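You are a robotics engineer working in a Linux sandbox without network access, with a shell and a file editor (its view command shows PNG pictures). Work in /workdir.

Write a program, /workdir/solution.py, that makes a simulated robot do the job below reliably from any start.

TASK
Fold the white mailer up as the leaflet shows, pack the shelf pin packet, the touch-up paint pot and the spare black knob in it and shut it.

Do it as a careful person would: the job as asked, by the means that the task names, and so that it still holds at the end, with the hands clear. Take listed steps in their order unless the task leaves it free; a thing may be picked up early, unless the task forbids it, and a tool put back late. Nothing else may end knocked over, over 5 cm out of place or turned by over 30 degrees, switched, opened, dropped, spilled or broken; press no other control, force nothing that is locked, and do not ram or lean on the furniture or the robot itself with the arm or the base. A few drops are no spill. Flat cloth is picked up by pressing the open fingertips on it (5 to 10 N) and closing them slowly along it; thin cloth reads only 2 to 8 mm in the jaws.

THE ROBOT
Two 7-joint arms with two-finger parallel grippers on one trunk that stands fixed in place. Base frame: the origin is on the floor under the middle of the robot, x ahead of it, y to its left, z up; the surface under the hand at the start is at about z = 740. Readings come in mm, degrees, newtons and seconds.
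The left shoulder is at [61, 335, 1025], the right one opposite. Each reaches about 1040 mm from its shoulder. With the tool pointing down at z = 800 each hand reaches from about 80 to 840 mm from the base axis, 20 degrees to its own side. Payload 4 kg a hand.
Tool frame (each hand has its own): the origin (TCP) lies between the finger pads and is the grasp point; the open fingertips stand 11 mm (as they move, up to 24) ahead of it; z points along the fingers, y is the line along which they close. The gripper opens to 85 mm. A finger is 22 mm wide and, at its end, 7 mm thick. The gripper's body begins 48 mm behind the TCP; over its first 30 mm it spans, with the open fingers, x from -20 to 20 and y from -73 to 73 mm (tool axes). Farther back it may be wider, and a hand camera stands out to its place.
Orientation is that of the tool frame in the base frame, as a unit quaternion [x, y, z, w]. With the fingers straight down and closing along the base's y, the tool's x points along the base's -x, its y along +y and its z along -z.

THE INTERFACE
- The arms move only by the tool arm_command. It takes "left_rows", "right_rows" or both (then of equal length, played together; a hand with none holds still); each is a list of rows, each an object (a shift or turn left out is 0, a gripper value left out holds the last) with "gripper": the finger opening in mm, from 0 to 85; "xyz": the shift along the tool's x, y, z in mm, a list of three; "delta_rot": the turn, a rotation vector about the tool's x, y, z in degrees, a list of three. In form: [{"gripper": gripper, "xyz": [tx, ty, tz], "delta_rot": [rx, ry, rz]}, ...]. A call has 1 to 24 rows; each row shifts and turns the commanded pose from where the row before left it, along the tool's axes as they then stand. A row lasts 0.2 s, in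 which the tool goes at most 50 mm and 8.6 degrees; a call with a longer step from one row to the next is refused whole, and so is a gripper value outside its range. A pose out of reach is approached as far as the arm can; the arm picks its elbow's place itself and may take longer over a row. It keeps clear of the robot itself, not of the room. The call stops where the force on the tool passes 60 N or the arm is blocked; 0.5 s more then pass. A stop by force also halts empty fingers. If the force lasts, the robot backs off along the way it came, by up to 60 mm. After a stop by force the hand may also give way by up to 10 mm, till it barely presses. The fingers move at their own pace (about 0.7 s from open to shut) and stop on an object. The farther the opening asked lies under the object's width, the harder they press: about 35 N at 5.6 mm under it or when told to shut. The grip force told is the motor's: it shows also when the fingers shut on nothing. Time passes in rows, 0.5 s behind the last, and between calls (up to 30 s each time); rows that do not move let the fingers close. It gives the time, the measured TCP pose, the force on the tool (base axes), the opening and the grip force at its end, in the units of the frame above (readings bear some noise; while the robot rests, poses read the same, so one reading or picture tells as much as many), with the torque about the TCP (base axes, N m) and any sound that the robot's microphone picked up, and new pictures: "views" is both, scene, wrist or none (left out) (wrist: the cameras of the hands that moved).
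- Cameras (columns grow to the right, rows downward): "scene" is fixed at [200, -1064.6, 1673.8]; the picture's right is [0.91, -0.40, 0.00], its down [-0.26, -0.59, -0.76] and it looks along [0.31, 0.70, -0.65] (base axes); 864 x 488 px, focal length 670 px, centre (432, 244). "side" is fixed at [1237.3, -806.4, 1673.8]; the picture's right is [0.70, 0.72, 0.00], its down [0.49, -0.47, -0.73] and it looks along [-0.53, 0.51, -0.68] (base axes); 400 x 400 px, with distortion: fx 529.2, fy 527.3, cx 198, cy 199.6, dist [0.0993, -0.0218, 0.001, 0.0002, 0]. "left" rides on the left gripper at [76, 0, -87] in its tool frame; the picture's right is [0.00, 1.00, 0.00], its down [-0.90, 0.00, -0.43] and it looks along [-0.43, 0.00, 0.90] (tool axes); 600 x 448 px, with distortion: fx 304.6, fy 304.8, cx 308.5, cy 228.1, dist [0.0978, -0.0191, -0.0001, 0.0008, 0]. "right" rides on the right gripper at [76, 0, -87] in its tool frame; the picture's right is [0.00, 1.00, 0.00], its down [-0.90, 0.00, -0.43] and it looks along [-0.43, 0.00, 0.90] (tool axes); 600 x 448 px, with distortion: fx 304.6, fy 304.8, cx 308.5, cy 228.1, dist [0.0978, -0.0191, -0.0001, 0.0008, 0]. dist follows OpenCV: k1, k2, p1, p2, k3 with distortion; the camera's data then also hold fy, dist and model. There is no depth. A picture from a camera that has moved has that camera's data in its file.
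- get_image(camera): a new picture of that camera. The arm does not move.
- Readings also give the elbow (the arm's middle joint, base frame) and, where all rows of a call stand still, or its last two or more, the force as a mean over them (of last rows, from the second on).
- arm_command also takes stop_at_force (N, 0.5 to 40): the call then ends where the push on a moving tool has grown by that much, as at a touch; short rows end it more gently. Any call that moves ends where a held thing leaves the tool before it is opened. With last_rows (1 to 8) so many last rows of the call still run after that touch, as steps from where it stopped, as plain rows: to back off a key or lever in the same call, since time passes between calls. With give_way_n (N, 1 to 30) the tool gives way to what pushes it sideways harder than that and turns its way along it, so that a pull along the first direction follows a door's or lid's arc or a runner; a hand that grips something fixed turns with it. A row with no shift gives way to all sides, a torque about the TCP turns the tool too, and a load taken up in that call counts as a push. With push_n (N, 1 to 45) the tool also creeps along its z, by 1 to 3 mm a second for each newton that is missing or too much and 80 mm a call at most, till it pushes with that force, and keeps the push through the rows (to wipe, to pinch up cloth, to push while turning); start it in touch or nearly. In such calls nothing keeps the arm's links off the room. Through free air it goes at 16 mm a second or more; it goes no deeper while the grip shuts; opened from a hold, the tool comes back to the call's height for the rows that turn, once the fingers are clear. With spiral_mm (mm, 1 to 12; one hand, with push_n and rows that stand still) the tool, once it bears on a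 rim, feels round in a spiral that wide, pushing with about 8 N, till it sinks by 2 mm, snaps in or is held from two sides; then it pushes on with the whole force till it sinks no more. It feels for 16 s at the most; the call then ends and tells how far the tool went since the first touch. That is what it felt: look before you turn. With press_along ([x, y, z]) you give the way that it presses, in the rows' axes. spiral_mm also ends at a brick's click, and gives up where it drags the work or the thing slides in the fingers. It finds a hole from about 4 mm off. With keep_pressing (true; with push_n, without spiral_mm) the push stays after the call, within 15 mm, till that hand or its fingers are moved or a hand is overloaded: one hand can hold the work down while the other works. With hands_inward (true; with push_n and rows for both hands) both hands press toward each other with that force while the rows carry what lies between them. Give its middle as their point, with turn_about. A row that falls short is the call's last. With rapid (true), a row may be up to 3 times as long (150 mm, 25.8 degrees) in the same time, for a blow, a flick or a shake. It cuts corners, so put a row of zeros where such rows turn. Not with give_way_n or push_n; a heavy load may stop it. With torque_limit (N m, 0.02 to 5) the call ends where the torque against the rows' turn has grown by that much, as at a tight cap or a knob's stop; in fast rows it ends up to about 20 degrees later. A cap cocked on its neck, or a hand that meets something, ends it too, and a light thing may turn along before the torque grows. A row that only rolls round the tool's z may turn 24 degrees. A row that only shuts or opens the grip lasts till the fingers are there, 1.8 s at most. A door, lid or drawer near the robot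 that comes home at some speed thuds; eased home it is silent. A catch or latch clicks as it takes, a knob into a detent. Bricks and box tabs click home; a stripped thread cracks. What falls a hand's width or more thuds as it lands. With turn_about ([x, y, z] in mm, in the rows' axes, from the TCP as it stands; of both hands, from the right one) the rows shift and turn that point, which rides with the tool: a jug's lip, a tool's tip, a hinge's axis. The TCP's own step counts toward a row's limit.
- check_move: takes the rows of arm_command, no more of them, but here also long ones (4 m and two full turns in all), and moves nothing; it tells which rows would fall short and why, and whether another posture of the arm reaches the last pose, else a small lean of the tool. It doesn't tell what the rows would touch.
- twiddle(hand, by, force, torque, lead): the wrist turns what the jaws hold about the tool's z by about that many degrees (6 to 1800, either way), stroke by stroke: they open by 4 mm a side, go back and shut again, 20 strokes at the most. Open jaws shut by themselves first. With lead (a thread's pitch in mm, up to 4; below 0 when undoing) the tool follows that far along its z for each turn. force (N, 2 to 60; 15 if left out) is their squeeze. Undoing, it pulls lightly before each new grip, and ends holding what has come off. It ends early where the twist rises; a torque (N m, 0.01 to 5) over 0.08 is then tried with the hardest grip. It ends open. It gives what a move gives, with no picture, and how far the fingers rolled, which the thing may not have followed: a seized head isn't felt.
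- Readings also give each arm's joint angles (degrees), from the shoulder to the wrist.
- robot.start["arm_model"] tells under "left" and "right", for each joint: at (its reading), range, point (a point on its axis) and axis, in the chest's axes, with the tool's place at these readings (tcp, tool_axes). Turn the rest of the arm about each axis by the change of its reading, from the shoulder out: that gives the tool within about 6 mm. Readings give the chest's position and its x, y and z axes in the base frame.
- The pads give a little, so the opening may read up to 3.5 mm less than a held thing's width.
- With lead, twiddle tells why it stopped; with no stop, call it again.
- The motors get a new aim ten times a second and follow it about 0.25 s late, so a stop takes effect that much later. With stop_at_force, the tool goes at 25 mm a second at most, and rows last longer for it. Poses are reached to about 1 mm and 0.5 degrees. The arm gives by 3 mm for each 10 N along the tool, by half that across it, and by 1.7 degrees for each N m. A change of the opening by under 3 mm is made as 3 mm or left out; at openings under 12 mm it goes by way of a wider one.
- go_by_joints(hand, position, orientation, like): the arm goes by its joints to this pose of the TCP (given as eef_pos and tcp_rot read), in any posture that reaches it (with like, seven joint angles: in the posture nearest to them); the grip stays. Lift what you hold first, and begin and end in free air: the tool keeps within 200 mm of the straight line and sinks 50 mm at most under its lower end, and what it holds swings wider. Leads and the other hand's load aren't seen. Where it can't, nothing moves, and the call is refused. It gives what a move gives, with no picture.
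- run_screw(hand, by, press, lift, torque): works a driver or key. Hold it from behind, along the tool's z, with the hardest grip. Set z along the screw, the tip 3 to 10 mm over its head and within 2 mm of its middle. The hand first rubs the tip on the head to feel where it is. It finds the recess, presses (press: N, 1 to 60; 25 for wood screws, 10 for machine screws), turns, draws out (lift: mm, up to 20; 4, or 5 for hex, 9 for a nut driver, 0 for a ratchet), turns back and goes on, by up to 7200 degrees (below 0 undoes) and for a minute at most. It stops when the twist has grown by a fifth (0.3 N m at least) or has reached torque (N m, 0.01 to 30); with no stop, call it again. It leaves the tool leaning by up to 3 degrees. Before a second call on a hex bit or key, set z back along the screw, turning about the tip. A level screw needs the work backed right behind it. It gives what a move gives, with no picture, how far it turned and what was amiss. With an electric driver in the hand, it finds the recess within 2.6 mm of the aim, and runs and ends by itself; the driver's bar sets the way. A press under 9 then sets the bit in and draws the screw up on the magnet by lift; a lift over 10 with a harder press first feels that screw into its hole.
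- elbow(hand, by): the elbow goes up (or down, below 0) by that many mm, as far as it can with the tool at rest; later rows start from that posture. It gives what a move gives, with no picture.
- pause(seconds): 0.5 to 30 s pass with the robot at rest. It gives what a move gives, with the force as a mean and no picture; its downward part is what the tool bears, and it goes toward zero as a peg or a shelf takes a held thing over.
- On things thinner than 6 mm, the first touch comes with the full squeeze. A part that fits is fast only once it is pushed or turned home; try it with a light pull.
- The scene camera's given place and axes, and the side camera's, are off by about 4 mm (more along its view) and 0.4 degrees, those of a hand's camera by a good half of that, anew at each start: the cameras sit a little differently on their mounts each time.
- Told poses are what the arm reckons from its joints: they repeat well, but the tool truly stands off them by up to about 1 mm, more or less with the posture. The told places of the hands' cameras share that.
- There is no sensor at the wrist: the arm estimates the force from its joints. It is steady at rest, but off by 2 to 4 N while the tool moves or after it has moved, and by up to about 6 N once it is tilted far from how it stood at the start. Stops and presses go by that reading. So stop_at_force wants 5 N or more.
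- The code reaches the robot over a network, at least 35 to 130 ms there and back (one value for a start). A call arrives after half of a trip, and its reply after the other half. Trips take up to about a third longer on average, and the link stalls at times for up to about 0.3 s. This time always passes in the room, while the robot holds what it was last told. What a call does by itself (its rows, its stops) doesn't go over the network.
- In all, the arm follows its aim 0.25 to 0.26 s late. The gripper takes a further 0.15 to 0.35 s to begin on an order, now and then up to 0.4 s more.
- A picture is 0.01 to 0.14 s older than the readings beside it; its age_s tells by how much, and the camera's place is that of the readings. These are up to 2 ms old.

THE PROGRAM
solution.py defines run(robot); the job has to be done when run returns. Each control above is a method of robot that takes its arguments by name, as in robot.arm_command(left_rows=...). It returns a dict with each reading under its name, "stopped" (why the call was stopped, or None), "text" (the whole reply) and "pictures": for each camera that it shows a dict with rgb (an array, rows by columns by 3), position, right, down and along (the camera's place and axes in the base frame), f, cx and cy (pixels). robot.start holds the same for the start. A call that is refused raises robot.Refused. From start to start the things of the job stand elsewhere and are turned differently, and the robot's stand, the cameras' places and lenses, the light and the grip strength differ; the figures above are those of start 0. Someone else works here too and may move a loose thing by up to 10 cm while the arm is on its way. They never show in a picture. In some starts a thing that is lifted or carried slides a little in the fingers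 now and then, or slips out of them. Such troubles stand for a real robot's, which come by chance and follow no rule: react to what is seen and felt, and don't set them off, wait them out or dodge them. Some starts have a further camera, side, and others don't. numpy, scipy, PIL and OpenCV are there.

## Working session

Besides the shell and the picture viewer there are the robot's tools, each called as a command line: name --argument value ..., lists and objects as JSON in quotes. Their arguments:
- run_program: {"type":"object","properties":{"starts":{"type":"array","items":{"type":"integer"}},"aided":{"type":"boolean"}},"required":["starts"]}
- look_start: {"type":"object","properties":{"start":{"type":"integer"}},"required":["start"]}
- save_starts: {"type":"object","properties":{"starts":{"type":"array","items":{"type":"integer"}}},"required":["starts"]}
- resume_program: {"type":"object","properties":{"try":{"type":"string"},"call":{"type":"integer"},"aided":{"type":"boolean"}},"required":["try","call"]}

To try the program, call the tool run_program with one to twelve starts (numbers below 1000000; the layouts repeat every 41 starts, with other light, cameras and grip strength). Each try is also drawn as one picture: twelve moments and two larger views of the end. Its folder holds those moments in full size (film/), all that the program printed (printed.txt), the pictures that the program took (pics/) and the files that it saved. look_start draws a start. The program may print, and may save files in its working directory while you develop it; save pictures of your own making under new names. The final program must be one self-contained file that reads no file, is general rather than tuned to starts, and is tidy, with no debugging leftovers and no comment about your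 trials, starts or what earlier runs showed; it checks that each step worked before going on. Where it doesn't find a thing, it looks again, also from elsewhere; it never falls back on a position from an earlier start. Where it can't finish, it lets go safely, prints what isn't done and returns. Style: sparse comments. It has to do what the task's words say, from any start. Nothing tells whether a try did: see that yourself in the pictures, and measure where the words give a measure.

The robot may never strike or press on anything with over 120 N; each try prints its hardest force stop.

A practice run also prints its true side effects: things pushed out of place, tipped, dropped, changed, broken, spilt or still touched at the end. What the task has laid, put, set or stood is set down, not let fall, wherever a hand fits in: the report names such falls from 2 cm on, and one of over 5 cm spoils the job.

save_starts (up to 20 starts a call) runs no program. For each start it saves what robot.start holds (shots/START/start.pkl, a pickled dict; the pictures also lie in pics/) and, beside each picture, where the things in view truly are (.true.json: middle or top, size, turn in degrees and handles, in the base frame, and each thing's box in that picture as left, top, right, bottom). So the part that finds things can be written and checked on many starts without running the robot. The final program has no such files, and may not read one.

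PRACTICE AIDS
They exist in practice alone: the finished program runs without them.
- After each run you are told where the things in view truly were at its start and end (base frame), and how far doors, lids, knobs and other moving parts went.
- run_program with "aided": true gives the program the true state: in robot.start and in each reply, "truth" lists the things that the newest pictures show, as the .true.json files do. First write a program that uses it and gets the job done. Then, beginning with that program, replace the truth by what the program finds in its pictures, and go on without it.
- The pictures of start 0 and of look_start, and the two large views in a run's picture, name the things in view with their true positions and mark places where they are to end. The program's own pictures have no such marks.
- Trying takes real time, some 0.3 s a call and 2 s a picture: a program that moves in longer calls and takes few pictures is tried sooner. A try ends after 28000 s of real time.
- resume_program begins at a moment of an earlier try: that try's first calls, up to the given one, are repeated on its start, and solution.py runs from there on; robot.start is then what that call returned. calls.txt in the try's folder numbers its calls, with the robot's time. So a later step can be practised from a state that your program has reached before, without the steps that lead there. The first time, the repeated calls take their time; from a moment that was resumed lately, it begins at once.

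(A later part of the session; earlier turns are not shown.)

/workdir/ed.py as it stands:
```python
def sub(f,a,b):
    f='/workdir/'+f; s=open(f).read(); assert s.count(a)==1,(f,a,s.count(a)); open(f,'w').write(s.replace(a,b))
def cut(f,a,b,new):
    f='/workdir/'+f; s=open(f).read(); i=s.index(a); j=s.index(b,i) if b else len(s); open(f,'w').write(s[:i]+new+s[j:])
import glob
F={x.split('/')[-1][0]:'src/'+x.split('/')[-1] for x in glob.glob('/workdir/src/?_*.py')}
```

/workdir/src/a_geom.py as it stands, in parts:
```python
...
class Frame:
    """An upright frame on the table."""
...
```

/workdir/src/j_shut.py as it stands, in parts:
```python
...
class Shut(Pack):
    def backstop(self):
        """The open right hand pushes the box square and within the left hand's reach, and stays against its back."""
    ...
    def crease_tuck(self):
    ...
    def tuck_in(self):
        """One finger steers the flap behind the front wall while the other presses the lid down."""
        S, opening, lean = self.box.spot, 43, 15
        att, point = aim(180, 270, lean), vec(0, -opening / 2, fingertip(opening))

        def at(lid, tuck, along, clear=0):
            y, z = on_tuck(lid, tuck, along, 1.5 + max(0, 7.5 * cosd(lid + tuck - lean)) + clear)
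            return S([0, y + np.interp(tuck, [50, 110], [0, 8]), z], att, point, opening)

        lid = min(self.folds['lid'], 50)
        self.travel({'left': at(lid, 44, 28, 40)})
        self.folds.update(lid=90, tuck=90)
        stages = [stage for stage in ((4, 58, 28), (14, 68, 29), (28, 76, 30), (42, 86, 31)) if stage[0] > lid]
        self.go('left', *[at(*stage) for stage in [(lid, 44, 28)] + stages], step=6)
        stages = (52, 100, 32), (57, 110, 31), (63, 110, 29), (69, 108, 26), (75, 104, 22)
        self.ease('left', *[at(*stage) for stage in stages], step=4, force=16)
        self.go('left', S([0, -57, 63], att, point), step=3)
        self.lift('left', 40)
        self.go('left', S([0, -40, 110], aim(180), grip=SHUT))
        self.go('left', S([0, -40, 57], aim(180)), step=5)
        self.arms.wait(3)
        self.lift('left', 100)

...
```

run_program --starts '[0,5,12,13,14,16]' --aided true

```text
start 0: the program ran to its end; ended at 1033 s after 432 calls; force stops 0; side effects: none; picture: runs/106_start0/film.png
truly, at the start (base frame, mm): white mailer middle [521.0, -255.0, 741.0], turned -112.0 degrees; shelf pin packet middle [543.0, 25.0, 750.0], turned 117.0 degrees; white mailer inside top [525.0, -257.0, 743.0], turned -112.0 degrees; touch-up paint pot middle [624.0, 34.0, 755.0], turned -65.0 degrees; spare black knob middle [468.0, -2.0, 752.0], turned -15.0 degrees; white mailer right front ear middle [401.0, -325.0, 741.0], turned to -0.0 degrees (shut 90.0, open 0.0); white mailer right outer wall middle [476.0, -364.0, 741.0], turned to -0.0 degrees (shut 90.0, open 0.0); white mailer right wall top middle [464.0, -395.0, 741.0], turned to 0.0 degrees (shut 90.0, open 0.0); white mailer right inner wall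 middle [451.0, -425.0, 741.0], turned to 0.0 degrees (shut 90.0, open 0.0); white mailer front wall middle [442.0, -223.0, 741.0], turned to 0.0 degrees (shut 90.0, open 0.0); white mailer right back ear middle [557.0, -389.0, 741.0], turned to 0.0 degrees (shut 90.0, open 0.0); white mailer left front ear middle [484.0, -121.0, 741.0], turned to -0.0 degrees (shut 90.0, open 0.0); white mailer back wall middle [601.0, -288.0, 741.0], turned to -0.0 degrees (shut 90.0, open 0.0); white mailer left inner wall middle [590.0, -86.0, 741.0], turned to 0.0 degrees (shut 90.0, open 0.0); white mailer left wall top middle [578.0, -116.0, 741.0], turned to 0.0 degrees (shut 90.0, open 0.0); white mailer right lid wing middle [642.0, -412.0, 741.0], turned to 0.0 degrees (shut 90.0, open 0.0)
truly, at the end (base frame, mm): white mailer middle [509.0, -52.0, 741.0], turned -180.0 degrees; shelf pin packet middle [505.0, -77.0, 753.0], turned 180.0 degrees; white mailer inside top [509.0, -56.0, 743.0], turned -180.0 degrees; touch-up paint pot middle [536.0, -32.0, 758.0], turned -65.0 degrees; spare black knob middle [484.0, -27.0, 755.0], turned -27.0 degrees; green cloth middle [576.0, -699.0, 741.0], its own corners [[415.0, -889.0, 741.0], [720.0, -887.0, 741.0], [727.0, -522.0, 741.0], [421.0, -524.0, 741.0]], 100% lying open
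truly, parts that move: white mailer right front ear turns from 90 (shut) to 0 (open) degrees: -0 at the start, -38.5 to 156 on the way, 89.5 at the end; white mailer right outer wall turns from 90 (shut) to 0 (open) degrees: -0 at the start, -0.3 to 90.5 on the way, 89.5 at the end; white mailer right wall top turns from 90 (shut) to 0 (open) degrees: 0 at the start, -0.5 to 99.1 on the way, 91.7 at the end; white mailer right inner wall turns from 90 (shut) to 0 (open) degrees: 0 at the start, 0 to 109.5 on the way, 87.6 at the end; white mailer front wall turns from 90 (shut) to 0 (open) degrees: 0 at the start, 0 to 149.4 on the way, 89.5 at the end; white mailer right back ear turns from 90 (shut) to 0 (open) degrees: 0 at the start, -35.7 to 165.9 on the way, 89.5 at the end; white mailer left front ear turns from 90 (shut) to 0 (open) degrees: -0 at the start, -38.5 to 159.3 on the way, 89.5 at the end; white mailer back wall turns from 90 (shut) to 0 (open) degrees: -0 at the start, -0.2 to 149.9 on the way, 90.9 at the end

start 5: the program ran to its end; ended at 1124 s after 464 calls; force stops 0; side effects: none; picture: runs/106_start5/film.png
truly, at the start (base frame, mm): white mailer middle [496.0, -158.0, 741.0], turned -85.0 degrees; shelf pin packet middle [417.0, 128.0, 750.0], turned -61.0 degrees; white mailer inside top [500.0, -158.0, 743.0], turned -85.0 degrees; touch-up paint pot middle [665.0, 72.0, 755.0], turned 151.0 degrees; spare black knob middle [578.0, 119.0, 752.0], turned 141.0 degrees; white mailer right outer wall middle [505.0, -276.0, 741.0], turned to -0.0 degrees (shut 90.0, open 0.0); white mailer back wall middle [582.0, -151.0, 741.0], turned to -0.0 degrees (shut 90.0, open 0.0); white mailer right wall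 top middle [508.0, -309.0, 741.0], turned to 0.0 degrees (shut 90.0, open 0.0); white mailer front wall middle [410.0, -165.0, 741.0], turned to 0.0 degrees (shut 90.0, open 0.0); white mailer right back ear middle [589.0, -261.0, 741.0], turned to 0.0 degrees (shut 90.0, open 0.0); white mailer right front ear middle [420.0, -275.0, 741.0], turned to -0.0 degrees (shut 90.0, open 0.0); white mailer right inner wall middle [511.0, -341.0, 741.0], turned to 0.0 degrees (shut 90.0, open 0.0); white mailer left inner wall middle [481.0, 24.0, 741.0], turned to 0.0 degrees (shut 90.0, open 0.0); white mailer left outer wall middle [486.0, -41.0, 741.0], turned to -0.0 degrees (shut 90.0, open 0.0); white mailer lid middle [666.0, -145.0, 741.0], turned to -0.0 degrees (shut 90.0, open 0.0); white mailer right lid wing middle [674.0, -243.0, 741.0], turned to 0.0 degrees (shut 90.0, open 0.0)
truly, at the end (base frame, mm): white mailer middle [475.0, -69.0, 741.0], turned -180.0 degrees; shelf pin packet middle [475.0, -93.0, 753.0], turned -89.0 degrees; white mailer inside top [475.0, -73.0, 743.0], turned -180.0 degrees; touch-up paint pot middle [501.0, -47.0, 758.0], turned 121.0 degrees; spare black knob middle [448.0, -47.0, 755.0], turned 142.0 degrees; green cloth middle [526.0, -599.0, 741.0], its own corners [[365.0, -789.0, 741.0], [670.0, -787.0, 741.0], [677.0, -422.0, 741.0], [371.0, -424.0, 741.0]], 100% lying open
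truly, parts that move: white mailer right outer wall turns from 90 (shut) to 0 (open) degrees: -0 at the start, -0.3 to 90.6 on the way, 89.5 at the end; white mailer back wall turns from 90 (shut) to 0 (open) degrees: -0 at the start, -0.2 to 152 on the way, 91 at the end; white mailer right wall top turns from 90 (shut) to 0 (open) degrees: 0 at the start, -0.2 to 99.2 on the way, 91.9 at the end; white mailer front wall turns from 90 (shut) to 0 (open) degrees: 0 at the start, 0 to 151 on the way, 89.4 at the end; white mailer right back ear turns from 90 (shut) to 0 (open) degrees: 0 at the start, -44.4 to 159.6 on the way, 89.5 at the end; white mailer right front ear turns from 90 (shut) to 0 (open) degrees: -0 at the start, -45.1 to 161 on the way, 89.5 at the end; white mailer right inner wall turns from 90 (shut) to 0 (open) degrees: 0 at the start, -0.1 to 109.3 on the way, 87.4 at the end; white mailer left inner wall turns from 90 (shut) to 0 (open) degrees: 0 at the start, 0 to 109.4 on the way, 88.9 at the end

start 12: the program ran to its end; ended at 1055 s after 433 calls; force stops 0; side effects: none; picture: runs/106_start12/film.png
truly, at the start (base frame, mm): white mailer middle [473.0, -111.0, 741.0], turned -79.0 degrees; shelf pin packet middle [476.0, 164.0, 750.0], turned 8.0 degrees; white mailer inside top [477.0, -110.0, 743.0], turned -79.0 degrees; touch-up paint pot middle [380.0, 191.0, 755.0], turned -66.0 degrees; spare black knob middle [709.0, 188.0, 752.0], turned -57.0 degrees; white mailer right outer wall middle [495.0, -227.0, 741.0], turned to -0.0 degrees (shut 90.0, open 0.0); white mailer right wall top middle [501.0, -259.0, 741.0], turned to 0.0 degrees (shut 90.0, open 0.0); white mailer right inner wall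 middle [507.0, -291.0, 741.0], turned to 0.0 degrees (shut 90.0, open 0.0); white mailer right back ear middle [576.0, -203.0, 741.0], turned to 0.0 degrees (shut 90.0, open 0.0); white mailer right front ear middle [410.0, -234.0, 741.0], turned to -0.0 degrees (shut 90.0, open 0.0); white mailer back wall middle [558.0, -95.0, 741.0], turned to -0.0 degrees (shut 90.0, open 0.0); white mailer front wall middle [389.0, -127.0, 741.0], turned to 0.0 degrees (shut 90.0, open 0.0); white mailer left inner wall middle [439.0, 69.0, 741.0], turned to 0.0 degrees (shut 90.0, open 0.0); white mailer right lid wing middle [659.0, -176.0, 741.0], turned to 0.0 degrees (shut 90.0, open 0.0); white mailer left wall top middle [445.0, 37.0, 741.0], turned to 0.0 degrees (shut 90.0, open 0.0); white mailer left back ear middle [536.0, 13.0, 741.0], turned to 0.0 degrees (shut 90.0, open 0.0)
truly, at the end (base frame, mm): white mailer middle [478.0, -77.0, 741.0], turned 180.0 degrees; shelf pin packet middle [477.0, -105.0, 753.0], turned 89.0 degrees; white mailer inside top [478.0, -81.0, 743.0], turned 180.0 degrees; touch-up paint pot middle [502.0, -58.0, 758.0], turned -67.0 degrees; spare black knob middle [450.0, -58.0, 755.0], turned 123.0 degrees; green cloth middle [526.0, -549.0, 741.0], its own corners [[365.0, -739.0, 741.0], [670.0, -738.0, 741.0], [676.0, -373.0, 741.0], [371.0, -374.0, 741.0]], 100% lying open; stain bottle middle [543.0, -797.0, 773.0], turned -90.0 degrees; roller sleeve middle [625.0, -797.0, 778.0], turned 90.0 degrees; filler tub middle [455.0, -797.0, 761.0], turned -90.0 degrees
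truly, parts that move: white mailer right outer wall turns from 90 (shut) to 0 (open) degrees: -0 at the start, -0.3 to 90.5 on the way, 89.5 at the end; white mailer right wall top turns from 90 (shut) to 0 (open) degrees: 0 at the start, 0 to 98.7 on the way, 92.3 at the end; white mailer right inner wall turns from 90 (shut) to 0 (open) degrees: 0 at the start, 0 to 109.2 on the way, 87 at the end; white mailer right back ear turns from 90 (shut) to 0 (open) degrees: 0 at the start, -26.8 to 169.3 on the way, 89.5 at the end; white mailer right front ear turns from 90 (shut) to 0 (open) degrees: -0 at the start, -46 to 153.9 on the way, 89.5 at the end; white mailer back wall turns from 90 (shut) to 0 (open) degrees: -0 at the start, -0.1 to 147.2 on the way, 90.9 at the end; white mailer front wall turns from 90 (shut) to 0 (open) degrees: 0 at the start, 0 to 151.2 on the way, 89.4 at the end; white mailer left inner wall turns from 90 (shut) to 0 (open) degrees: 0 at the start, 0 to 109.2 on the way, 88 at the end

start 13: the program ran to its end; ended at 1067 s after 447 calls; force stops 0; side effects: none; picture: runs/106_start13/film.png
truly, at the start (base frame, mm): white mailer middle [539.0, -255.0, 742.0], turned -150.0 degrees; shelf pin packet middle [444.0, -66.0, 750.0], turned -128.0 degrees; white mailer inside top [541.0, -259.0, 743.0], turned -150.0 degrees; touch-up paint pot middle [678.0, 30.0, 755.0], turned 23.0 degrees; spare black knob middle [499.0, 14.0, 752.0], turned 158.0 degrees; white mailer back wall middle [582.0, -330.0, 742.0], turned to 0.1 degrees (shut 90.0, open 0.0); white mailer right back ear middle [486.0, -383.0, 742.0], turned to -0.0 degrees (shut 90.0, open 0.0); white mailer right outer wall middle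 [437.0, -314.0, 742.0], turned to -0.0 degrees (shut 90.0, open 0.0); white mailer lid middle [624.0, -403.0, 742.0], turned to 0.3 degrees (shut 90.0, open 0.0); white mailer right lid wing middle [539.0, -453.0, 742.0], turned to -0.0 degrees (shut 90.0, open 0.0); white mailer right wall top middle [408.0, -330.0, 742.0], turned to 0.0 degrees (shut 90.0, open 0.0); white mailer left back ear middle [677.0, -274.0, 742.0], turned to -0.0 degrees (shut 90.0, open 0.0); white mailer front wall middle [497.0, -181.0, 742.0], turned to 0.0 degrees (shut 90.0, open 0.0); white mailer right inner wall middle [380.0, -346.0, 742.0], turned to 0.0 degrees (shut 90.0, open 0.0); white mailer right front ear middle [402.0, -237.0, 742.0], turned to -0.0 degrees (shut 90.0, open 0.0); white mailer left outer wall middle [642.0, -197.0, 742.0], turned to -0.0 degrees (shut 90.0, open 0.0)
truly, at the end (base frame, mm): white mailer middle [474.0, -77.0, 741.0], turned 180.0 degrees; shelf pin packet middle [471.0, -104.0, 753.0], turned -90.0 degrees; white mailer inside top [474.0, -81.0, 743.0], turned 180.0 degrees; touch-up paint pot middle [499.0, -55.0, 758.0], turned -128.0 degrees; spare black knob middle [444.0, -58.0, 755.0], turned 158.0 degrees; green cloth middle [525.0, -701.0, 741.0], its own corners [[365.0, -889.0, 741.0], [670.0, -887.0, 741.0], [672.0, -523.0, 741.0], [373.0, -529.0, 741.0]], 100% lying open
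truly, parts that move: white mailer back wall turns from 90 (shut) to 0 (open) degrees: 0.1 at the start, -0.1 to 147.9 on the way, 90.9 at the end; white mailer right back ear turns from 90 (shut) to 0 (open) degrees: -0 at the start, -27.8 to 160.9 on the way, 89.5 at the end; white mailer right outer wall turns from 90 (shut) to 0 (open) degrees: -0 at the start, -0.3 to 90.6 on the way, 89.5 at the end; white mailer lid turns from 90 (shut) to 0 (open) degrees: 0.3 at the start, -4.5 to 91.5 on the way, 91.5 at the end; white mailer right lid wing turns from 90 (shut) to 0 (open) degrees: -0 at the start, -15.7 to 164.4 on the way, 97.3 at the end; white mailer right wall top turns from 90 (shut) to 0 (open) degrees: 0 at the start, -0.2 to 99 on the way, 92.3 at the end; white mailer left back ear turns from 90 (shut) to 0 (open) degrees: -0 at the start, -13.2 to 155.4 on the way, 89.5 at the end; white mailer front wall turns from 90 (shut) to 0 (open) degrees: 0 at the start, 0 to 150 on the way, 89.6 at the end

start 14: the program ran to its end; ended at 1168 s after 493 calls; force stops 0; side effects: none; picture: runs/106_start14/film.png
truly, at the start (base frame, mm): white mailer middle [483.0, -175.0, 741.0], turned -66.0 degrees; shelf pin packet middle [672.0, 40.0, 750.0], turned 98.0 degrees; white mailer inside top [486.0, -173.0, 743.0], turned -66.0 degrees; touch-up paint pot middle [540.0, 87.0, 755.0], turned -138.0 degrees; spare black knob middle [471.0, 123.0, 752.0], turned -49.0 degrees; white mailer right inner wall middle [557.0, -342.0, 741.0], turned to 0.0 degrees (shut 90.0, open 0.0); white mailer right wall top middle [544.0, -313.0, 741.0], turned to 0.0 degrees (shut 90.0, open 0.0); white mailer right outer wall middle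 [531.0, -283.0, 741.0], turned to -0.0 degrees (shut 90.0, open 0.0); white mailer right front ear middle [450.0, -309.0, 741.0], turned to -0.0 degrees (shut 90.0, open 0.0); white mailer right back ear middle [605.0, -241.0, 741.0], turned to 0.0 degrees (shut 90.0, open 0.0); white mailer front wall middle [404.0, -209.0, 741.0], turned to 0.0 degrees (shut 90.0, open 0.0); white mailer right lid wing middle [679.0, -196.0, 741.0], turned to 0.0 degrees (shut 90.0, open 0.0); white mailer back wall middle [562.0, -140.0, 741.0], turned to -0.0 degrees (shut 90.0, open 0.0); white mailer left lid wing middle [600.0, -15.0, 741.0], turned to 0.0 degrees (shut 90.0, open 0.0); white mailer left inner wall middle [409.0, -7.0, 741.0], turned to 0.0 degrees (shut 90.0, open 0.0); white mailer left back ear middle [516.0, -40.0, 741.0], turned to 0.0 degrees (shut 90.0, open 0.0)
truly, at the end (base frame, mm): white mailer middle [472.0, -71.0, 741.0], turned -180.0 degrees; shelf pin packet middle [469.0, -99.0, 753.0], turned 0.0 degrees; white mailer inside top [472.0, -75.0, 743.0], turned -180.0 degrees; touch-up paint pot middle [496.0, -51.0, 758.0], turned -154.0 degrees; spare black knob middle [442.0, -52.0, 755.0], turned -49.0 degrees; green cloth middle [526.0, -599.0, 741.0], its own corners [[365.0, -789.0, 741.0], [670.0, -787.0, 741.0], [677.0, -422.0, 741.0], [371.0, -424.0, 741.0]], 100% lying open
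truly, parts that move: white mailer right inner wall turns from 90 (shut) to 0 (open) degrees: 0 at the start, -0.1 to 108.9 on the way, 86.6 at the end; white mailer right wall top turns from 90 (shut) to 0 (open) degrees: 0 at the start, -0.1 to 99 on the way, 92.7 at the end; white mailer right outer wall turns from 90 (shut) to 0 (open) degrees: -0 at the start, -0.6 to 90.6 on the way, 89.5 at the end; white mailer right front ear turns from 90 (shut) to 0 (open) degrees: -0 at the start, -24.5 to 158.8 on the way, 89.5 at the end; white mailer right back ear turns from 90 (shut) to 0 (open) degrees: 0 at the start, -32.6 to 161.1 on the way, 89.5 at the end; white mailer front wall turns from 90 (shut) to 0 (open) degrees: 0 at the start, 0 to 145.2 on the way, 89.6 at the end; white mailer right lid wing turns from 90 (shut) to 0 (open) degrees: 0 at the start, -15.1 to 160.8 on the way, 95 at the end; white mailer back wall turns from 90 (shut) to 0 (open) degrees: -0 at the start, -0.1 to 149.2 on the way, 90.8 at the end

start 16: the program ran to its end; ended at 1100 s after 452 calls; force stops 0; side effects: none; picture: runs/106_start16/film.png
truly, at the start (base frame, mm): white mailer middle [492.0, -115.0, 741.0], turned -99.0 degrees; shelf pin packet middle [487.0, 152.0, 750.0], turned 124.0 degrees; white mailer inside top [496.0, -116.0, 743.0], turned -99.0 degrees; touch-up paint pot middle [735.0, 50.0, 755.0], turned -33.0 degrees; spare black knob middle [630.0, 142.0, 752.0], turned 153.0 degrees; white mailer right outer wall middle [475.0, -232.0, 741.0], turned to -0.0 degrees (shut 90.0, open 0.0); white mailer back wall middle [578.0, -128.0, 741.0], turned to -0.0 degrees (shut 90.0, open 0.0); white mailer right back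 ear middle [560.0, -236.0, 741.0], turned to 0.0 degrees (shut 90.0, open 0.0); white mailer right wall top middle [470.0, -264.0, 741.0], turned to 0.0 degrees (shut 90.0, open 0.0); white mailer front wall middle [408.0, -102.0, 741.0], turned to 0.0 degrees (shut 90.0, open 0.0); white mailer right front ear middle [392.0, -211.0, 741.0], turned to -0.0 degrees (shut 90.0, open 0.0); white mailer right inner wall middle [465.0, -296.0, 741.0], turned to 0.0 degrees (shut 90.0, open 0.0); white mailer right lid wing middle [647.0, -238.0, 741.0], turned to 0.0 degrees (shut 90.0, open 0.0); white mailer lid middle [661.0, -141.0, 741.0], turned to -0.0 degrees (shut 90.0, open 0.0); white mailer left back ear middle [593.0, -19.0, 741.0], turned to 0.0 degrees (shut 90.0, open 0.0); white mailer left outer wall middle [510.0, 2.0, 741.0], turned to -0.0 degrees (shut 90.0, open 0.0)
truly, at the end (base frame, mm): white mailer middle [506.0, -56.0, 741.0], turned -180.0 degrees; shelf pin packet middle [506.0, -83.0, 753.0], turned 90.0 degrees; white mailer inside top [506.0, -60.0, 743.0], turned -180.0 degrees; touch-up paint pot middle [533.0, -36.0, 758.0], turned -63.0 degrees; spare black knob middle [480.0, -37.0, 755.0], turned 154.0 degrees; green cloth middle [576.0, -599.0, 741.0], its own corners [[415.0, -789.0, 741.0], [720.0, -787.0, 741.0], [727.0, -422.0, 741.0], [421.0, -424.0, 741.0]], 100% lying open
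truly, parts that move: white mailer right outer wall turns from 90 (shut) to 0 (open) degrees: -0 at the start, -0.2 to 90.5 on the way, 89.5 at the end; white mailer back wall turns from 90 (shut) to 0 (open) degrees: -0 at the start, -0.2 to 148 on the way, 91 at the end; white mailer right back ear turns from 90 (shut) to 0 (open) degrees: 0 at the start, -27.8 to 157.5 on the way, 89.5 at the end; white mailer right wall top turns from 90 (shut) to 0 (open) degrees: 0 at the start, -0.6 to 99.2 on the way, 90.4 at the end; white mailer front wall turns from 90 (shut) to 0 (open) degrees: 0 at the start, 0 to 150.2 on the way, 89.3 at the end; white mailer right front ear turns from 90 (shut) to 0 (open) degrees: -0 at the start, -41.9 to 162.4 on the way, 89.5 at the end; white mailer right inner wall turns from 90 (shut) to 0 (open) degrees: 0 at the start, 0 to 109.7 on the way, 88.9 at the end; white mailer right lid wing turns from 90 (shut) to 0 (open) degrees: 0 at the start, -15.7 to 167 on the way, 98.9 at the end
```

```bash
cd /workdir; ./S
```

```text
== 106_start0 drags 3 changed [0, 2883, 1770, 1167]
DONE 430
END w+=95
== 106_start5 drags 3 changed [0, 2784, 1827, 1184]
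While trying to shut the lid: the card is caught
#424 stands 476,-81,-179 q0.72 lid=35 | err [0.4 2.6 0.5] bw=91 lid=33 tuck=56
#433 stands 476,-82,-179 q0.95 lid=34 | err [0.3 1.8 0.6] 
DONE 462
END w-=95
== 106_start12 drags 5 changed [0, 2775, 1857, 1181]
DONE 431
END w+=97
== 106_start13 drags 1 changed [0, 2731, 1894, 1352]
   note #105 side/slide ['left REACH: row 11 (row 11: joint 4 at its end (1 is at the shoulder); short by 3.0 ']
While trying to lock the side wall on the right: out of reach of the left hand
#114 is_locked 557,-289,93 q0.92 o-=0 | err [-0.4 -0.5  0.3] bw=83
#118 is_locked 556,-289,93 q0.95 o-=0 | err [-0.5 -0.5  0.3] 
DONE 445
END w+=97
== 106_start14 drags 4 changed [0, 3183, 1848, 1456]
While trying to shut the lid: the card is caught
#454 stands 473,-82,180 q0.73 lid=35 | err [ 0.2  1.1 -0. ] lid=34 tuck=53
#463 stands 473,-83,-180 q0.94 lid=35 | err [ 0.  -0.1  0.1] 
DONE 491
END w+=95 t-=80 i-=99 w-=97
== 106_start16 drags 4 changed [0, 2991, 1955, 1300]
   J#24 look/travel right [ 381. -307. 1060.] [ 30.  10. -17.] [-108   23 -124  111   16   63   10]
DONE 450
END w+=99
```

```bash
cd /workdir && cat runs/106_start5/log.txt | tail -22 | cut -c1-160; cat runs/106_start14/log.txt | cut -c1-160 | sed -n 8,24p; cat runs/106_start13/log.txt | cut -c1-160 | head -16
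```

```text
#185 is_locked 499,-151,90 q0.94 o-=90 | err [-1.2 -0.2 -0.2] bw=88 Lbe=90 Liw=89 Low=90 Lwt=91
#198 side 487,-280,90 q0.96 e+-=-22 e++=-23 | err [ 0.1 -0.2 -0.3] 
#216 side 487,-280,90 q0.98 e+-=92 e++=92 | err [ 0.5 -0.3 -0.3] Rbe=94 Rfe=95
   note #242 side/lock_wall ['heard: click, click']
#258 is_locked 488,-281,90 q0.81 o+=85 | err [ 0.5 -2.1  0.1] Rbe=90 Rfe=90 Riw=87 Rlidwing=-3 Row=90 Rwt=92
#280 stands 487,-278,90 q0.91 w+=92 | err [-0.9  0.9  0.2] Rlidwing=94
#302 stands 486,-278,90 q0.99 w-=92 | err [-0.5  0.4  0.3] Llidwing=95
#320 look_inside 477,-168,180 q0.99 | err [ 1.  -0.5 -0.3] 
    changed 0
#345 look_inside 477,-167,180 q0.96 | err [ 1.3 -0.4 -0.2] 
    changed 2784
#370 look_inside 477,-167,180 q1.00 | err [ 0.8 -0.2 -0.2] 
    changed 1827
#394 look_inside 477,-168,180 q0.96 | err [ 1.  -0.6 -0.2] 
    changed 1184
While trying to shut the lid: the card is caught
#424 stands 476,-81,-179 q0.72 lid=35 | err [0.4 2.6 0.5] bw=91 lid=33 tuck=56
#433 stands 476,-82,-179 q0.95 lid=34 | err [0.3 1.8 0.6] 
#460 stands 476,-68,-179 q0.92 lid=88 | err [1.2 0.5 0.5] lid=91
DONE 462
#464 end box [475.0, -69.0, 741.0] -180.0  
END w-=95
#104 back_wall 508,-85,-180 q0.93 | err [-0.  -2.1  0. ] 
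#135 stands 506,-75,-178 q0.94 back=92 | err [ 0.3 -1.4 -0.3] bw=89 fw=83 Lbe=-16 lid=12 Rbe=-16
#150 side 499,-165,90 q0.83 e--=-12 e-+=-17 | err [ 0.2 -1.  -0.1] bw=85 fw=90
#170 side 500,-167,90 q0.80 e--=92 e-+=92 | err [ 0.5 -3.  -0.1] bw=74 Lbe=91 Lfe=92
   note #197 side/lock_wall ['heard: click, click']
#213 is_locked 516,-150,89 q0.90 o-=85 | err [ 1.1  3.1 -0.6] bw=91 Lfe=90 Liw=99 Low=90 Lwt=80
#226 side 471,-304,90 q0.99 e+-=-10 e++=-17 | err [ 0.1  0.  -0.1] 
#244 side 472,-304,90 q1.00 e+-=92 e++=92 | err [-0.1 -0.1  0.1] Rbe=96 Rfe=94
   note #270 side/lock_wall ['heard: click, click']
#286 is_locked 472,-302,90 q0.93 o+=90 | err [-0.8 -0.8  0.2] lid=5 Rbe=90 Rfe=90 Riw=86 Row=90 Rwt=93
#308 stands 475,-303,90 q0.98 w+=92 | err [ 0.2 -1.3 -0.4] Rlidwing=95
#330 stands 480,-302,90 q0.92 w-=92 | err [-0.1 -0.7  0. ] Llidwing=97
#348 look_inside 472,-165,180 q0.96 | err [-1.3 -1.9 -0.2] 
    changed 0
#375 look_inside 472,-165,180 q0.97 | err [-1.1 -2.  -0.3] 
    changed 3183
#399 look_inside 472,-165,180 q0.96 | err [-1.5 -2.4 -0.3] 
#16 survey near 332 540,-256,-150 q0.98 | err [ 0.9 -1.2 -0.3] 
    {'shelf pin packet': array([445., -66.]), 'paint pot': array([679.,  28.]), 'black knob': array([501.,  12.])}
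#26 lay_out 517,-266,-179 q0.99 | err [ 0.1 -0.1 -0.2] 
#53 stands 519,-253,-179 q0.97 front=89 | err [ 0.8 -1.6  0. ] fw=89 Lfe=-21 Rfe=-21
#66 back_wall 516,-176,-180 q1.00 | err [0.6 0.  0.1] Rfe=-16
#98 stands 517,-175,-179 q0.99 back=89 | err [ 0.1 -1.  -0.1] bw=88 Lbe=-13 Rbe=-13
   note #105 side/slide ['left REACH: row 11 (row 11: joint 4 at its end (1 is at the shoulder); short by 3.0 ']
While trying to lock the side wall on the right: out of reach of the left hand
#114 is_locked 557,-289,93 q0.92 o-=0 | err [-0.4 -0.5  0.3] bw=83
#118 is_locked 556,-289,93 q0.95 o-=0 | err [-0.5 -0.5  0.3] 
#132 side 546,-234,90 q0.97 e--=-21 e-+=-13 | err [ 1.9 -0.3 -0.1] 
#152 side 546,-234,90 q0.98 e--=92 e-+=92 | err [ 2.2 -0.1 -0.1] bw=78 Lbe=91 Lfe=93
   note #178 side/lock_wall ['heard: click, click']
#194 is_locked 543,-234,90 q0.82 o-=85 | err [-1.3  0.6 -0.2] bw=88 Liw=88 Low=90 Lwt=91
#207 side 540,-277,90 q0.97 e+-=-16 e++=-12 | err [-0.2 -0.4 -0.4] Lfe=90
#225 side 540,-277,90 q0.99 e+-=92 e++=92 | err [ 0.1 -0.3 -0.3] Rbe=95 Rfe=95
```

```bash
cd /workdir && ./D "dev.stepwise('tuck_in',('lid','tuck','front',('wing',1),('wing',-1))); dev.part(robot,'106_start5/state_394',lambda J:J.shut())"
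```

```text
(no output)
```

resume_program --try "106_start5" --call 394 --aided true

```text
start 5: the program ran to its end; ended at 980 s after 6 calls; force stops 0; side effects: none; picture: runs/107_start5/film.png
truly, at the start (base frame, mm): white mailer middle [496.0, -158.0, 741.0], turned -85.0 degrees; shelf pin packet middle [417.0, 128.0, 750.0], turned -61.0 degrees; white mailer inside top [500.0, -158.0, 743.0], turned -85.0 degrees; touch-up paint pot middle [665.0, 72.0, 755.0], turned 151.0 degrees; spare black knob middle [578.0, 119.0, 752.0], turned 141.0 degrees; white mailer right outer wall middle [505.0, -276.0, 741.0], turned to -0.0 degrees (shut 90.0, open 0.0); white mailer back wall middle [582.0, -151.0, 741.0], turned to -0.0 degrees (shut 90.0, open 0.0); white mailer right wall top middle [508.0, -309.0, 741.0], turned to 0.0 degrees (shut 90.0, open 0.0); white mailer front wall middle [410.0, -165.0, 741.0], turned to 0.0 degrees (shut 90.0, open 0.0); white mailer right back ear middle [589.0, -261.0, 741.0], turned to 0.0 degrees (shut 90.0, open 0.0); white mailer right front ear middle [420.0, -275.0, 741.0], turned to -0.0 degrees (shut 90.0, open 0.0); white mailer right inner wall middle [511.0, -341.0, 741.0], turned to 0.0 degrees (shut 90.0, open 0.0); white mailer left inner wall middle [481.0, 24.0, 741.0], turned to 0.0 degrees (shut 90.0, open 0.0); white mailer left outer wall middle [486.0, -41.0, 741.0], turned to -0.0 degrees (shut 90.0, open 0.0); white mailer lid middle [666.0, -145.0, 741.0], turned to -0.0 degrees (shut 90.0, open 0.0); white mailer right lid wing middle [674.0, -243.0, 741.0], turned to 0.0 degrees (shut 90.0, open 0.0)
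truly, at the end (base frame, mm): white mailer middle [485.0, -181.0, 741.0], turned 93.0 degrees; shelf pin packet middle [469.0, -96.0, 812.0], turned -88.0 degrees; white mailer inside top [481.0, -181.0, 743.0], turned 93.0 degrees; touch-up paint pot middle [497.0, -72.0, 755.0], turned 120.0 degrees; spare black knob middle [446.0, -77.0, 752.0], turned 138.0 degrees; white mailer right inner wall middle [481.0, -99.0, 771.0], turned to 85.8 degrees (shut 90.0, open 0.0); white mailer right wall top middle [481.0, -95.0, 800.0], turned to 93.5 degrees (shut 90.0, open 0.0); white mailer right outer wall middle [480.0, -92.0, 771.0], turned to 89.5 degrees (shut 90.0, open 0.0); white mailer front wall middle [541.0, -178.0, 771.0], turned to 89.9 degrees (shut 90.0, open 0.0); white mailer right front ear middle [512.0, -94.0, 770.0], turned to 89.5 degrees (shut 90.0, open 0.0); white mailer back wall middle [399.0, -185.0, 742.0], turned to 0.0 degrees (shut 90.0, open 0.0); white mailer left inner wall middle [488.0, -262.0, 771.0], turned to 87.0 degrees (shut 90.0, open 0.0); white mailer left wall top middle [489.0, -266.0, 800.0], turned to 92.3 degrees (shut 90.0, open 0.0); white mailer left outer wall middle [489.0, -269.0, 771.0], turned to 89.5 degrees (shut 90.0, open 0.0); white mailer left front ear middle [520.0, -264.0, 770.0], turned to 89.5 degrees (shut 90.0, open 0.0); white mailer right back ear middle [395.0, -75.0, 742.0], turned to 1.1 degrees (shut 90.0, open 0.0)
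truly, parts that move: white mailer right outer wall turns from 90 (shut) to 0 (open) degrees: -0 at the start, -0.3 to 90.6 on the way, 89.5 at the end; white mailer back wall turns from 90 (shut) to 0 (open) degrees: -0 at the start, -0.2 to 12.6 on the way, 0 at the end; white mailer right wall top turns from 90 (shut) to 0 (open) degrees: 0 at the start, -0.2 to 99.9 on the way, 93.5 at the end; white mailer front wall turns from 90 (shut) to 0 (open) degrees: 0 at the start, 0 to 151 on the way, 89.9 at the end; white mailer right back ear turns from 90 (shut) to 0 (open) degrees: 0 at the start, 0 to 1.4 on the way, 1.1 at the end; white mailer right front ear turns from 90 (shut) to 0 (open) degrees: -0 at the start, -45.1 to 162.3 on the way, 89.5 at the end; white mailer right inner wall turns from 90 (shut) to 0 (open) degrees: 0 at the start, -0.1 to 99 on the way, 85.8 at the end; white mailer left inner wall turns from 90 (shut) to 0 (open) degrees: 0 at the start, 0 to 109.1 on the way, 87 at the end
```

```bash
cd /workdir && ./L
```

```text
                      ~~~~~~^^
  File "/workdir/src/j_shut.py", line 60, in shut
    self.crease_tuck()
    ~~~~~~~~~~~~~~~~^^
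  File "/workdir/src/j_shut.py", line 26, in crease_tuck
    self.pinch('left', at(0))
    ~~~~~~~~~~^^^^^^^^^^^^^^^
  File "/workdir/src/h_fold.py", line 163, in pinch
    raise Failed('the card is not between the fingers')
dev.Failed: the card is not between the fingers
```

```bash
cd /workdir && grep look_inside runs/106_start14/log.txt | tail -1; ./D "dev.stepwise('tuck_in',('lid','tuck','front',('wing',1),('wing',-1))); dev.part(robot,'106_start14/state_424',lambda J:J.shut())"; ls runs/106_start14/state_4*
```

```text
#424 look_inside 472,-165,180 q0.94 | err [-1.4 -2.3 -0.4] 
runs/106_start14/state_424.pkl
runs/106_start14/state_454.pkl
runs/106_start14/state_463.pkl
runs/106_start14/state_489.pkl
```

resume_program --try "106_start14" --call 424 --aided true

```text
start 14: the program ran to its end; ended at 1083 s after 65 calls; force stops 0; side effects: none; picture: runs/108_start14/film.png
truly, at the start (base frame, mm): white mailer middle [483.0, -175.0, 741.0], turned -66.0 degrees; shelf pin packet middle [672.0, 40.0, 750.0], turned 98.0 degrees; white mailer inside top [486.0, -173.0, 743.0], turned -66.0 degrees; touch-up paint pot middle [540.0, 87.0, 755.0], turned -138.0 degrees; spare black knob middle [471.0, 123.0, 752.0], turned -49.0 degrees; white mailer right inner wall middle [557.0, -342.0, 741.0], turned to 0.0 degrees (shut 90.0, open 0.0); white mailer right wall top middle [544.0, -313.0, 741.0], turned to 0.0 degrees (shut 90.0, open 0.0); white mailer right outer wall middle [531.0, -283.0, 741.0], turned to -0.0 degrees (shut 90.0, open 0.0); white mailer right front ear middle [450.0, -309.0, 741.0], turned to -0.0 degrees (shut 90.0, open 0.0); white mailer right back ear middle [605.0, -241.0, 741.0], turned to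 0.0 degrees (shut 90.0, open 0.0); white mailer front wall middle [404.0, -209.0, 741.0], turned to 0.0 degrees (shut 90.0, open 0.0); white mailer right lid wing middle [679.0, -196.0, 741.0], turned to 0.0 degrees (shut 90.0, open 0.0); white mailer back wall middle [562.0, -140.0, 741.0], turned to -0.0 degrees (shut 90.0, open 0.0); white mailer left lid wing middle [600.0, -15.0, 741.0], turned to 0.0 degrees (shut 90.0, open 0.0); white mailer left inner wall middle [409.0, -7.0, 741.0], turned to 0.0 degrees (shut 90.0, open 0.0); white mailer left back ear middle [516.0, -40.0, 741.0], turned to 0.0 degrees (shut 90.0, open 0.0)
truly, at the end (base frame, mm): white mailer middle [472.0, -77.0, 741.0], turned 180.0 degrees; shelf pin packet middle [468.0, -104.0, 753.0], turned 0.0 degrees; white mailer inside top [472.0, -81.0, 743.0], turned 180.0 degrees; touch-up paint pot middle [496.0, -57.0, 758.0], turned -154.0 degrees; spare black knob middle [442.0, -58.0, 755.0], turned -49.0 degrees; white mailer lid middle [472.0, -78.0, 798.0], turned to 91.5 degrees (shut 90.0, open 0.0); white mailer back wall middle [472.0, -133.0, 771.0], turned to 90.9 degrees (shut 90.0, open 0.0); white mailer left wall top middle [557.0, -77.0, 801.0], turned to 80.5 degrees (shut 90.0, open 0.0); white mailer right wall top middle [387.0, -77.0, 800.0], turned to 92.7 degrees (shut 90.0, open 0.0); white mailer front wall middle [472.0, -21.0, 771.0], turned to 89.5 degrees (shut 90.0, open 0.0); white mailer tuck flap middle [472.0, -24.0, 770.0], turned to 88.1 degrees (shut 90.0, open 0.0); white mailer left lid wing middle [546.0, -78.0, 777.0], turned to 97.1 degrees (shut 90.0, open 0.0); white mailer right lid wing middle [397.0, -78.0, 777.0], turned to 95.0 degrees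 (shut 90.0, open 0.0); white mailer left inner wall middle [553.0, -77.0, 773.0], turned to 98.7 degrees (shut 90.0, open 0.0); white mailer right inner wall middle [391.0, -77.0, 771.0], turned to 86.6 degrees (shut 90.0, open 0.0); white mailer left outer wall middle [560.0, -77.0, 771.0], turned to 89.6 degrees (shut 90.0, open 0.0)
truly, parts that move: white mailer right inner wall turns from 90 (shut) to 0 (open) degrees: 0 at the start, -0.1 to 108.9 on the way, 86.6 at the end; white mailer right wall top turns from 90 (shut) to 0 (open) degrees: 0 at the start, -0.1 to 99 on the way, 92.7 at the end; white mailer right outer wall turns from 90 (shut) to 0 (open) degrees: -0 at the start, -0.6 to 90.6 on the way, 89.5 at the end; white mailer right front ear turns from 90 (shut) to 0 (open) degrees: -0 at the start, -24.5 to 158.8 on the way, 89.5 at the end; white mailer right back ear turns from 90 (shut) to 0 (open) degrees: 0 at the start, -32.6 to 161.1 on the way, 89.5 at the end; white mailer front wall turns from 90 (shut) to 0 (open) degrees: 0 at the start, 0 to 145.2 on the way, 89.5 at the end; white mailer right lid wing turns from 90 (shut) to 0 (open) degrees: 0 at the start, -15.1 to 160.8 on the way, 95 at the end; white mailer back wall turns from 90 (shut) to 0 (open) degrees: -0 at the start, -0.1 to 149.2 on the way, 90.9 at the end
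```

```bash
cd /workdir && ./L
```

```text
  S#439 47 pt [ -0.5  42.5 196.8] F [ 0. -2.  1.] box [-0.4 -0.   1. ] 0  lid=4 tuck=44 w+=95 w-=97
  S#442 47 pt [ -0.7  27.5 190.2] F [ 1. -1.  0.] box [-0.4 -0.   1. ] 0  lid=8 tuck=44 w+=95 w-=97
  S#445 47 pt [ -0.1   4.  176.9] F [-0. -1.  2.] box [-0.4 -0.   1. ] 0  lid=17 tuck=50 w+=95 w-=97
  S#448 47 pt [ -0.6 -22.2 153.4] F [-1. -1.  1.] box [-0.4 -0.   1. ] 0  lid=30 tuck=64 w+=95 w-=97
  S#451 47 pt [ -1.  -39.3 127.4] F [-0. -4.  4.] box [-0.4  2.   1. ] 0  lid=45 tuck=73 w+=95 w-=97
  S#454 49 pt [ -1.5 -43.7 102.9] F [ 1. -7.  3.] box [-1.4  3.   1. ] 0  lid=56 tuck=93 front=90 w+=95 w-=97
  S#457 49 pt [ -1.7 -40.8  93. ] F [ 0. -8.  4.] box [-1.4  3.   1. ] 0  lid=60 tuck=109 front=90 w+=95 w-=97
  S#460 49 pt [ -1.6 -42.9  83.1] F [-2. -8.  3.] box [-1.4  3.   1. ] 0  lid=66 tuck=110 front=90 w+=95 w-=97
  S#463 49 pt [ -1.3 -45.3  75.5] F [-1. -6.  3.] box [-1.4  3.   1. ] 0  lid=70 tuck=109 front=90 w+=95 w-=97
  S#466 49 pt [ -1.4 -48.   68.6] F [-1. -5.  3.] box [-1.4  3.   1. ] 0  lid=74 tuck=103 front=90 w+=95 w-=97
  S#469 50 pt [ -0.4 -57.1  64.4] F [ 0. -0.  1.] box [-0.4 -3.   1. ] 0  lid=77 tuck=100 front=90 w+=95 w-=97
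  S#472 51 pt [ -0.9 -42.3 106.3] F [ 0. -1. -1.] box [-0.4 -3.   1. ] 0  lid=77 tuck=100 front=90 w+=95 w-=97
  S#475 51 pt [ -1.  -42.4 146.2] F [-2. -2. -0.] box [-0.4 -3.   1. ] 0  lid=77 tuck=100 front=90 w+=95 w-=97
  S#478 52 pt [ -0.7 -40.2 110.4] F [-2. -1. -0.] box [-0.4 -3.   1. ] 0  lid=77 tuck=100 front=90 w+=95 w-=97
  S#481 53 pt [ -0.5 -40.4  58.3] F [-1. -2.  1.] box [-0.4 -3.   1. ] 0  lid=92 tuck=88 front=90 w+=95 w-=97
  S#485 55 pt [ -0.6 -40.1  97.8] F [ 0. -2. -3.] box [-0.4 -3.   1. ] 0  lid=92 tuck=88 front=90 w+=95 w-=97
  S#488 55 pt [ -0.4 -40.4 197.7] F [-0. -1.  0.] box [-0.4 -3.   1. ] 0  lid=92 tuck=88 front=90 w+=95 w-=97
```

```bash
cd /workdir && ./D "dev.trace2(('tuck_in',),('lid','tuck','front')); dev.part(robot,'106_start14/state_424',lambda J:J.shut())"; grep -n -B3 -A3 "stop" runs/106_start14/calls.txt | head -20; sed -n 436,448p runs/106_start14/calls.txt
```

```text
436 1052.0 s arm_command
437 1057.4 s arm_command
438 1058.5 s arm_command
439 1062.2 s arm_command
440 1063.3 s arm_command
441 1065.1 s arm_command
442 1066.2 s arm_command
443 1068.0 s arm_command
444 1069.7 s arm_command
445 1074.6 s go_by_joints
446 1077.6 s go_by_joints
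447 1081.1 s arm_command
448 1082.2 s pause
```

resume_program --try "106_start14" --call 424 --aided true

```text
start 14: the program ran to its end; ended at 1080 s after 46 calls; force stops 0; side effects: none; picture: runs/109_start14/film.png
truly, at the start (base frame, mm): white mailer middle [483.0, -175.0, 741.0], turned -66.0 degrees; shelf pin packet middle [672.0, 40.0, 750.0], turned 98.0 degrees; white mailer inside top [486.0, -173.0, 743.0], turned -66.0 degrees; touch-up paint pot middle [540.0, 87.0, 755.0], turned -138.0 degrees; spare black knob middle [471.0, 123.0, 752.0], turned -49.0 degrees; white mailer right inner wall middle [557.0, -342.0, 741.0], turned to 0.0 degrees (shut 90.0, open 0.0); white mailer right wall top middle [544.0, -313.0, 741.0], turned to 0.0 degrees (shut 90.0, open 0.0); white mailer right outer wall middle [531.0, -283.0, 741.0], turned to -0.0 degrees (shut 90.0, open 0.0); white mailer right front ear middle [450.0, -309.0, 741.0], turned to -0.0 degrees (shut 90.0, open 0.0); white mailer right back ear middle [605.0, -241.0, 741.0], turned to 0.0 degrees (shut 90.0, open 0.0); white mailer front wall middle [404.0, -209.0, 741.0], turned to 0.0 degrees (shut 90.0, open 0.0); white mailer right lid wing middle [679.0, -196.0, 741.0], turned to 0.0 degrees (shut 90.0, open 0.0); white mailer back wall middle [562.0, -140.0, 741.0], turned to -0.0 degrees (shut 90.0, open 0.0); white mailer left lid wing middle [600.0, -15.0, 741.0], turned to 0.0 degrees (shut 90.0, open 0.0); white mailer left inner wall middle [409.0, -7.0, 741.0], turned to 0.0 degrees (shut 90.0, open 0.0); white mailer left back ear middle [516.0, -40.0, 741.0], turned to 0.0 degrees (shut 90.0, open 0.0)
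truly, at the end (base frame, mm): white mailer middle [471.0, -77.0, 741.0], turned 180.0 degrees; shelf pin packet middle [467.0, -104.0, 753.0], turned -1.0 degrees; white mailer inside top [471.0, -81.0, 743.0], turned 180.0 degrees; touch-up paint pot middle [495.0, -57.0, 758.0], turned -153.0 degrees; spare black knob middle [441.0, -57.0, 755.0], turned -49.0 degrees; white mailer lid middle [471.0, -78.0, 798.0], turned to 91.3 degrees (shut 90.0, open 0.0); white mailer back wall middle [471.0, -133.0, 771.0], turned to 91.0 degrees (shut 90.0, open 0.0); white mailer left wall top middle [556.0, -78.0, 801.0], turned to 80.5 degrees (shut 90.0, open 0.0); white mailer right wall top middle [386.0, -77.0, 800.0], turned to 92.7 degrees (shut 90.0, open 0.0); white mailer front wall middle [471.0, -21.0, 771.0], turned to 89.4 degrees (shut 90.0, open 0.0); white mailer tuck flap middle [471.0, -24.0, 770.0], turned to 88.3 degrees (shut 90.0, open 0.0); white mailer left lid wing middle [546.0, -78.0, 777.0], turned to 97.2 degrees (shut 90.0, open 0.0); white mailer right lid wing middle [396.0, -78.0, 777.0], turned to 95.1 degrees (shut 90.0, open 0.0); white mailer left inner wall middle [553.0, -78.0, 773.0], turned to 98.7 degrees (shut 90.0, open 0.0); white mailer right inner wall middle [390.0, -77.0, 771.0], turned to 86.6 degrees (shut 90.0, open 0.0); white mailer left outer wall middle [560.0, -78.0, 771.0], turned to 89.6 degrees (shut 90.0, open 0.0)
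truly, parts that move: white mailer right inner wall turns from 90 (shut) to 0 (open) degrees: 0 at the start, 0 to 86.6 on the way, 86.6 at the end; white mailer right wall top turns from 90 (shut) to 0 (open) degrees: 0 at the start, 0 to 92.8 on the way, 92.7 at the end; white mailer right outer wall turns from 90 (shut) to 0 (open) degrees: -0 at the start, -0 to 89.5 on the way, 89.5 at the end; white mailer right front ear turns from 90 (shut) to 0 (open) degrees: -0 at the start, -0 to -0 on the way, -0 at the end; white mailer right back ear turns from 90 (shut) to 0 (open) degrees: 0 at the start, 0 to 0 on the way, 0 at the end; white mailer front wall turns from 90 (shut) to 0 (open) degrees: 0 at the start, 0 to 89.8 on the way, 89.4 at the end; white mailer right lid wing turns from 90 (shut) to 0 (open) degrees: 0 at the start, 0 to 95.1 on the way, 95.1 at the end; white mailer back wall turns from 90 (shut) to 0 (open) degrees: -0 at the start, -0 to 91.3 on the way, 91 at the end
```

```bash
cd /workdir && ./L
```

```text
 T#437 tuck_i 44 box [0 0 1] 0  lid=4 tuck=44
 T#440 tuck_i 44 l[ -0.4  93.2 228.9] F[-1  0 -1] w42.9 box [0 0 1] 0  lid=4 tuck=44
 T#444 tuck_i 47 l[ -1.7 -17.7 131. ] F[ 0 -4  3] w43.3 box [0 2 1] 0  lid=44 tuck=76
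 T#447 tuck_i 49 l[ -1.8 -26.5  72. ] F[-1 -5  1] w43.7 box [0 3 1] 0  lid=73 tuck=105 front=90
 T#450 tuck_i 50 l[ -0.8 -35.5  68.3] F[-1  0  0] w43.3 box [ 1 -3  1] 0  lid=76 tuck=100 front=90
 T#453 tuck_i 51 l[ -1.  -35.4  83. ] F[ 0 -1 -1] w42.9 box [ 1 -3  1] 0  lid=76 tuck=100 front=90
 T#456 tuck_i 51 l[ -1.2 -35.7 122.9] F[ 0 -1 -1] w42.9 box [ 1 -3  1] 0  lid=76 tuck=100 front=90
 T#459 tuck_i 52 l[ -0.9 -39.5 110.9] F[ 0  0 -1] w3.9 box [ 1 -3  1] 0  lid=76 tuck=100 front=90
 T#462 tuck_i 53 l[ -1.4 -39.7  58.5] F[-2 -2  0] w3.9 box [ 1 -3  1] 0  lid=91 tuck=88 front=89
 T#466 tuck_i 55 l[ -1.2 -39.9  74. ] F[-1 -1  0] w3.9 box [ 1 -3  1] 0  lid=91 tuck=88 front=89
 T#469 tuck_i 55 l[ -1.5 -39.9 173.2] F[ 1 -1 -1] w3.9 box [ 1 -3  1] 0  lid=91 tuck=88 front=89
```

```bash
cd /workdir && cat >> dev.py <<'E'
def shut_off(J,dy):
    J.backstop(); J.box=Frame(*J.box.out([0,dy,0]),J.box.yaw); J.crease_tuck(); J.tuck_in()
E
./R - <<'E'
from ed import *
sub(F['j'],"stages = (52, 100, 32), (57, 110, 31), (63, 110, 29), (69, 108, 26), (75, 104, 22)","stages = (52, 105, 32), (57, 118, 31), (63, 118, 29), (69, 113, 26), (75, 105, 22)")
sub(F['j'],"step=4, force=16)","step=4, force=20)")
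E
./D "dev.stepwise('tuck_in',('lid','tuck','front'),('scene',)); dev.part(robot,'106_start14/state_424',lambda J:dev.shut_off(J,-4))"
```

```text
(no output)
```

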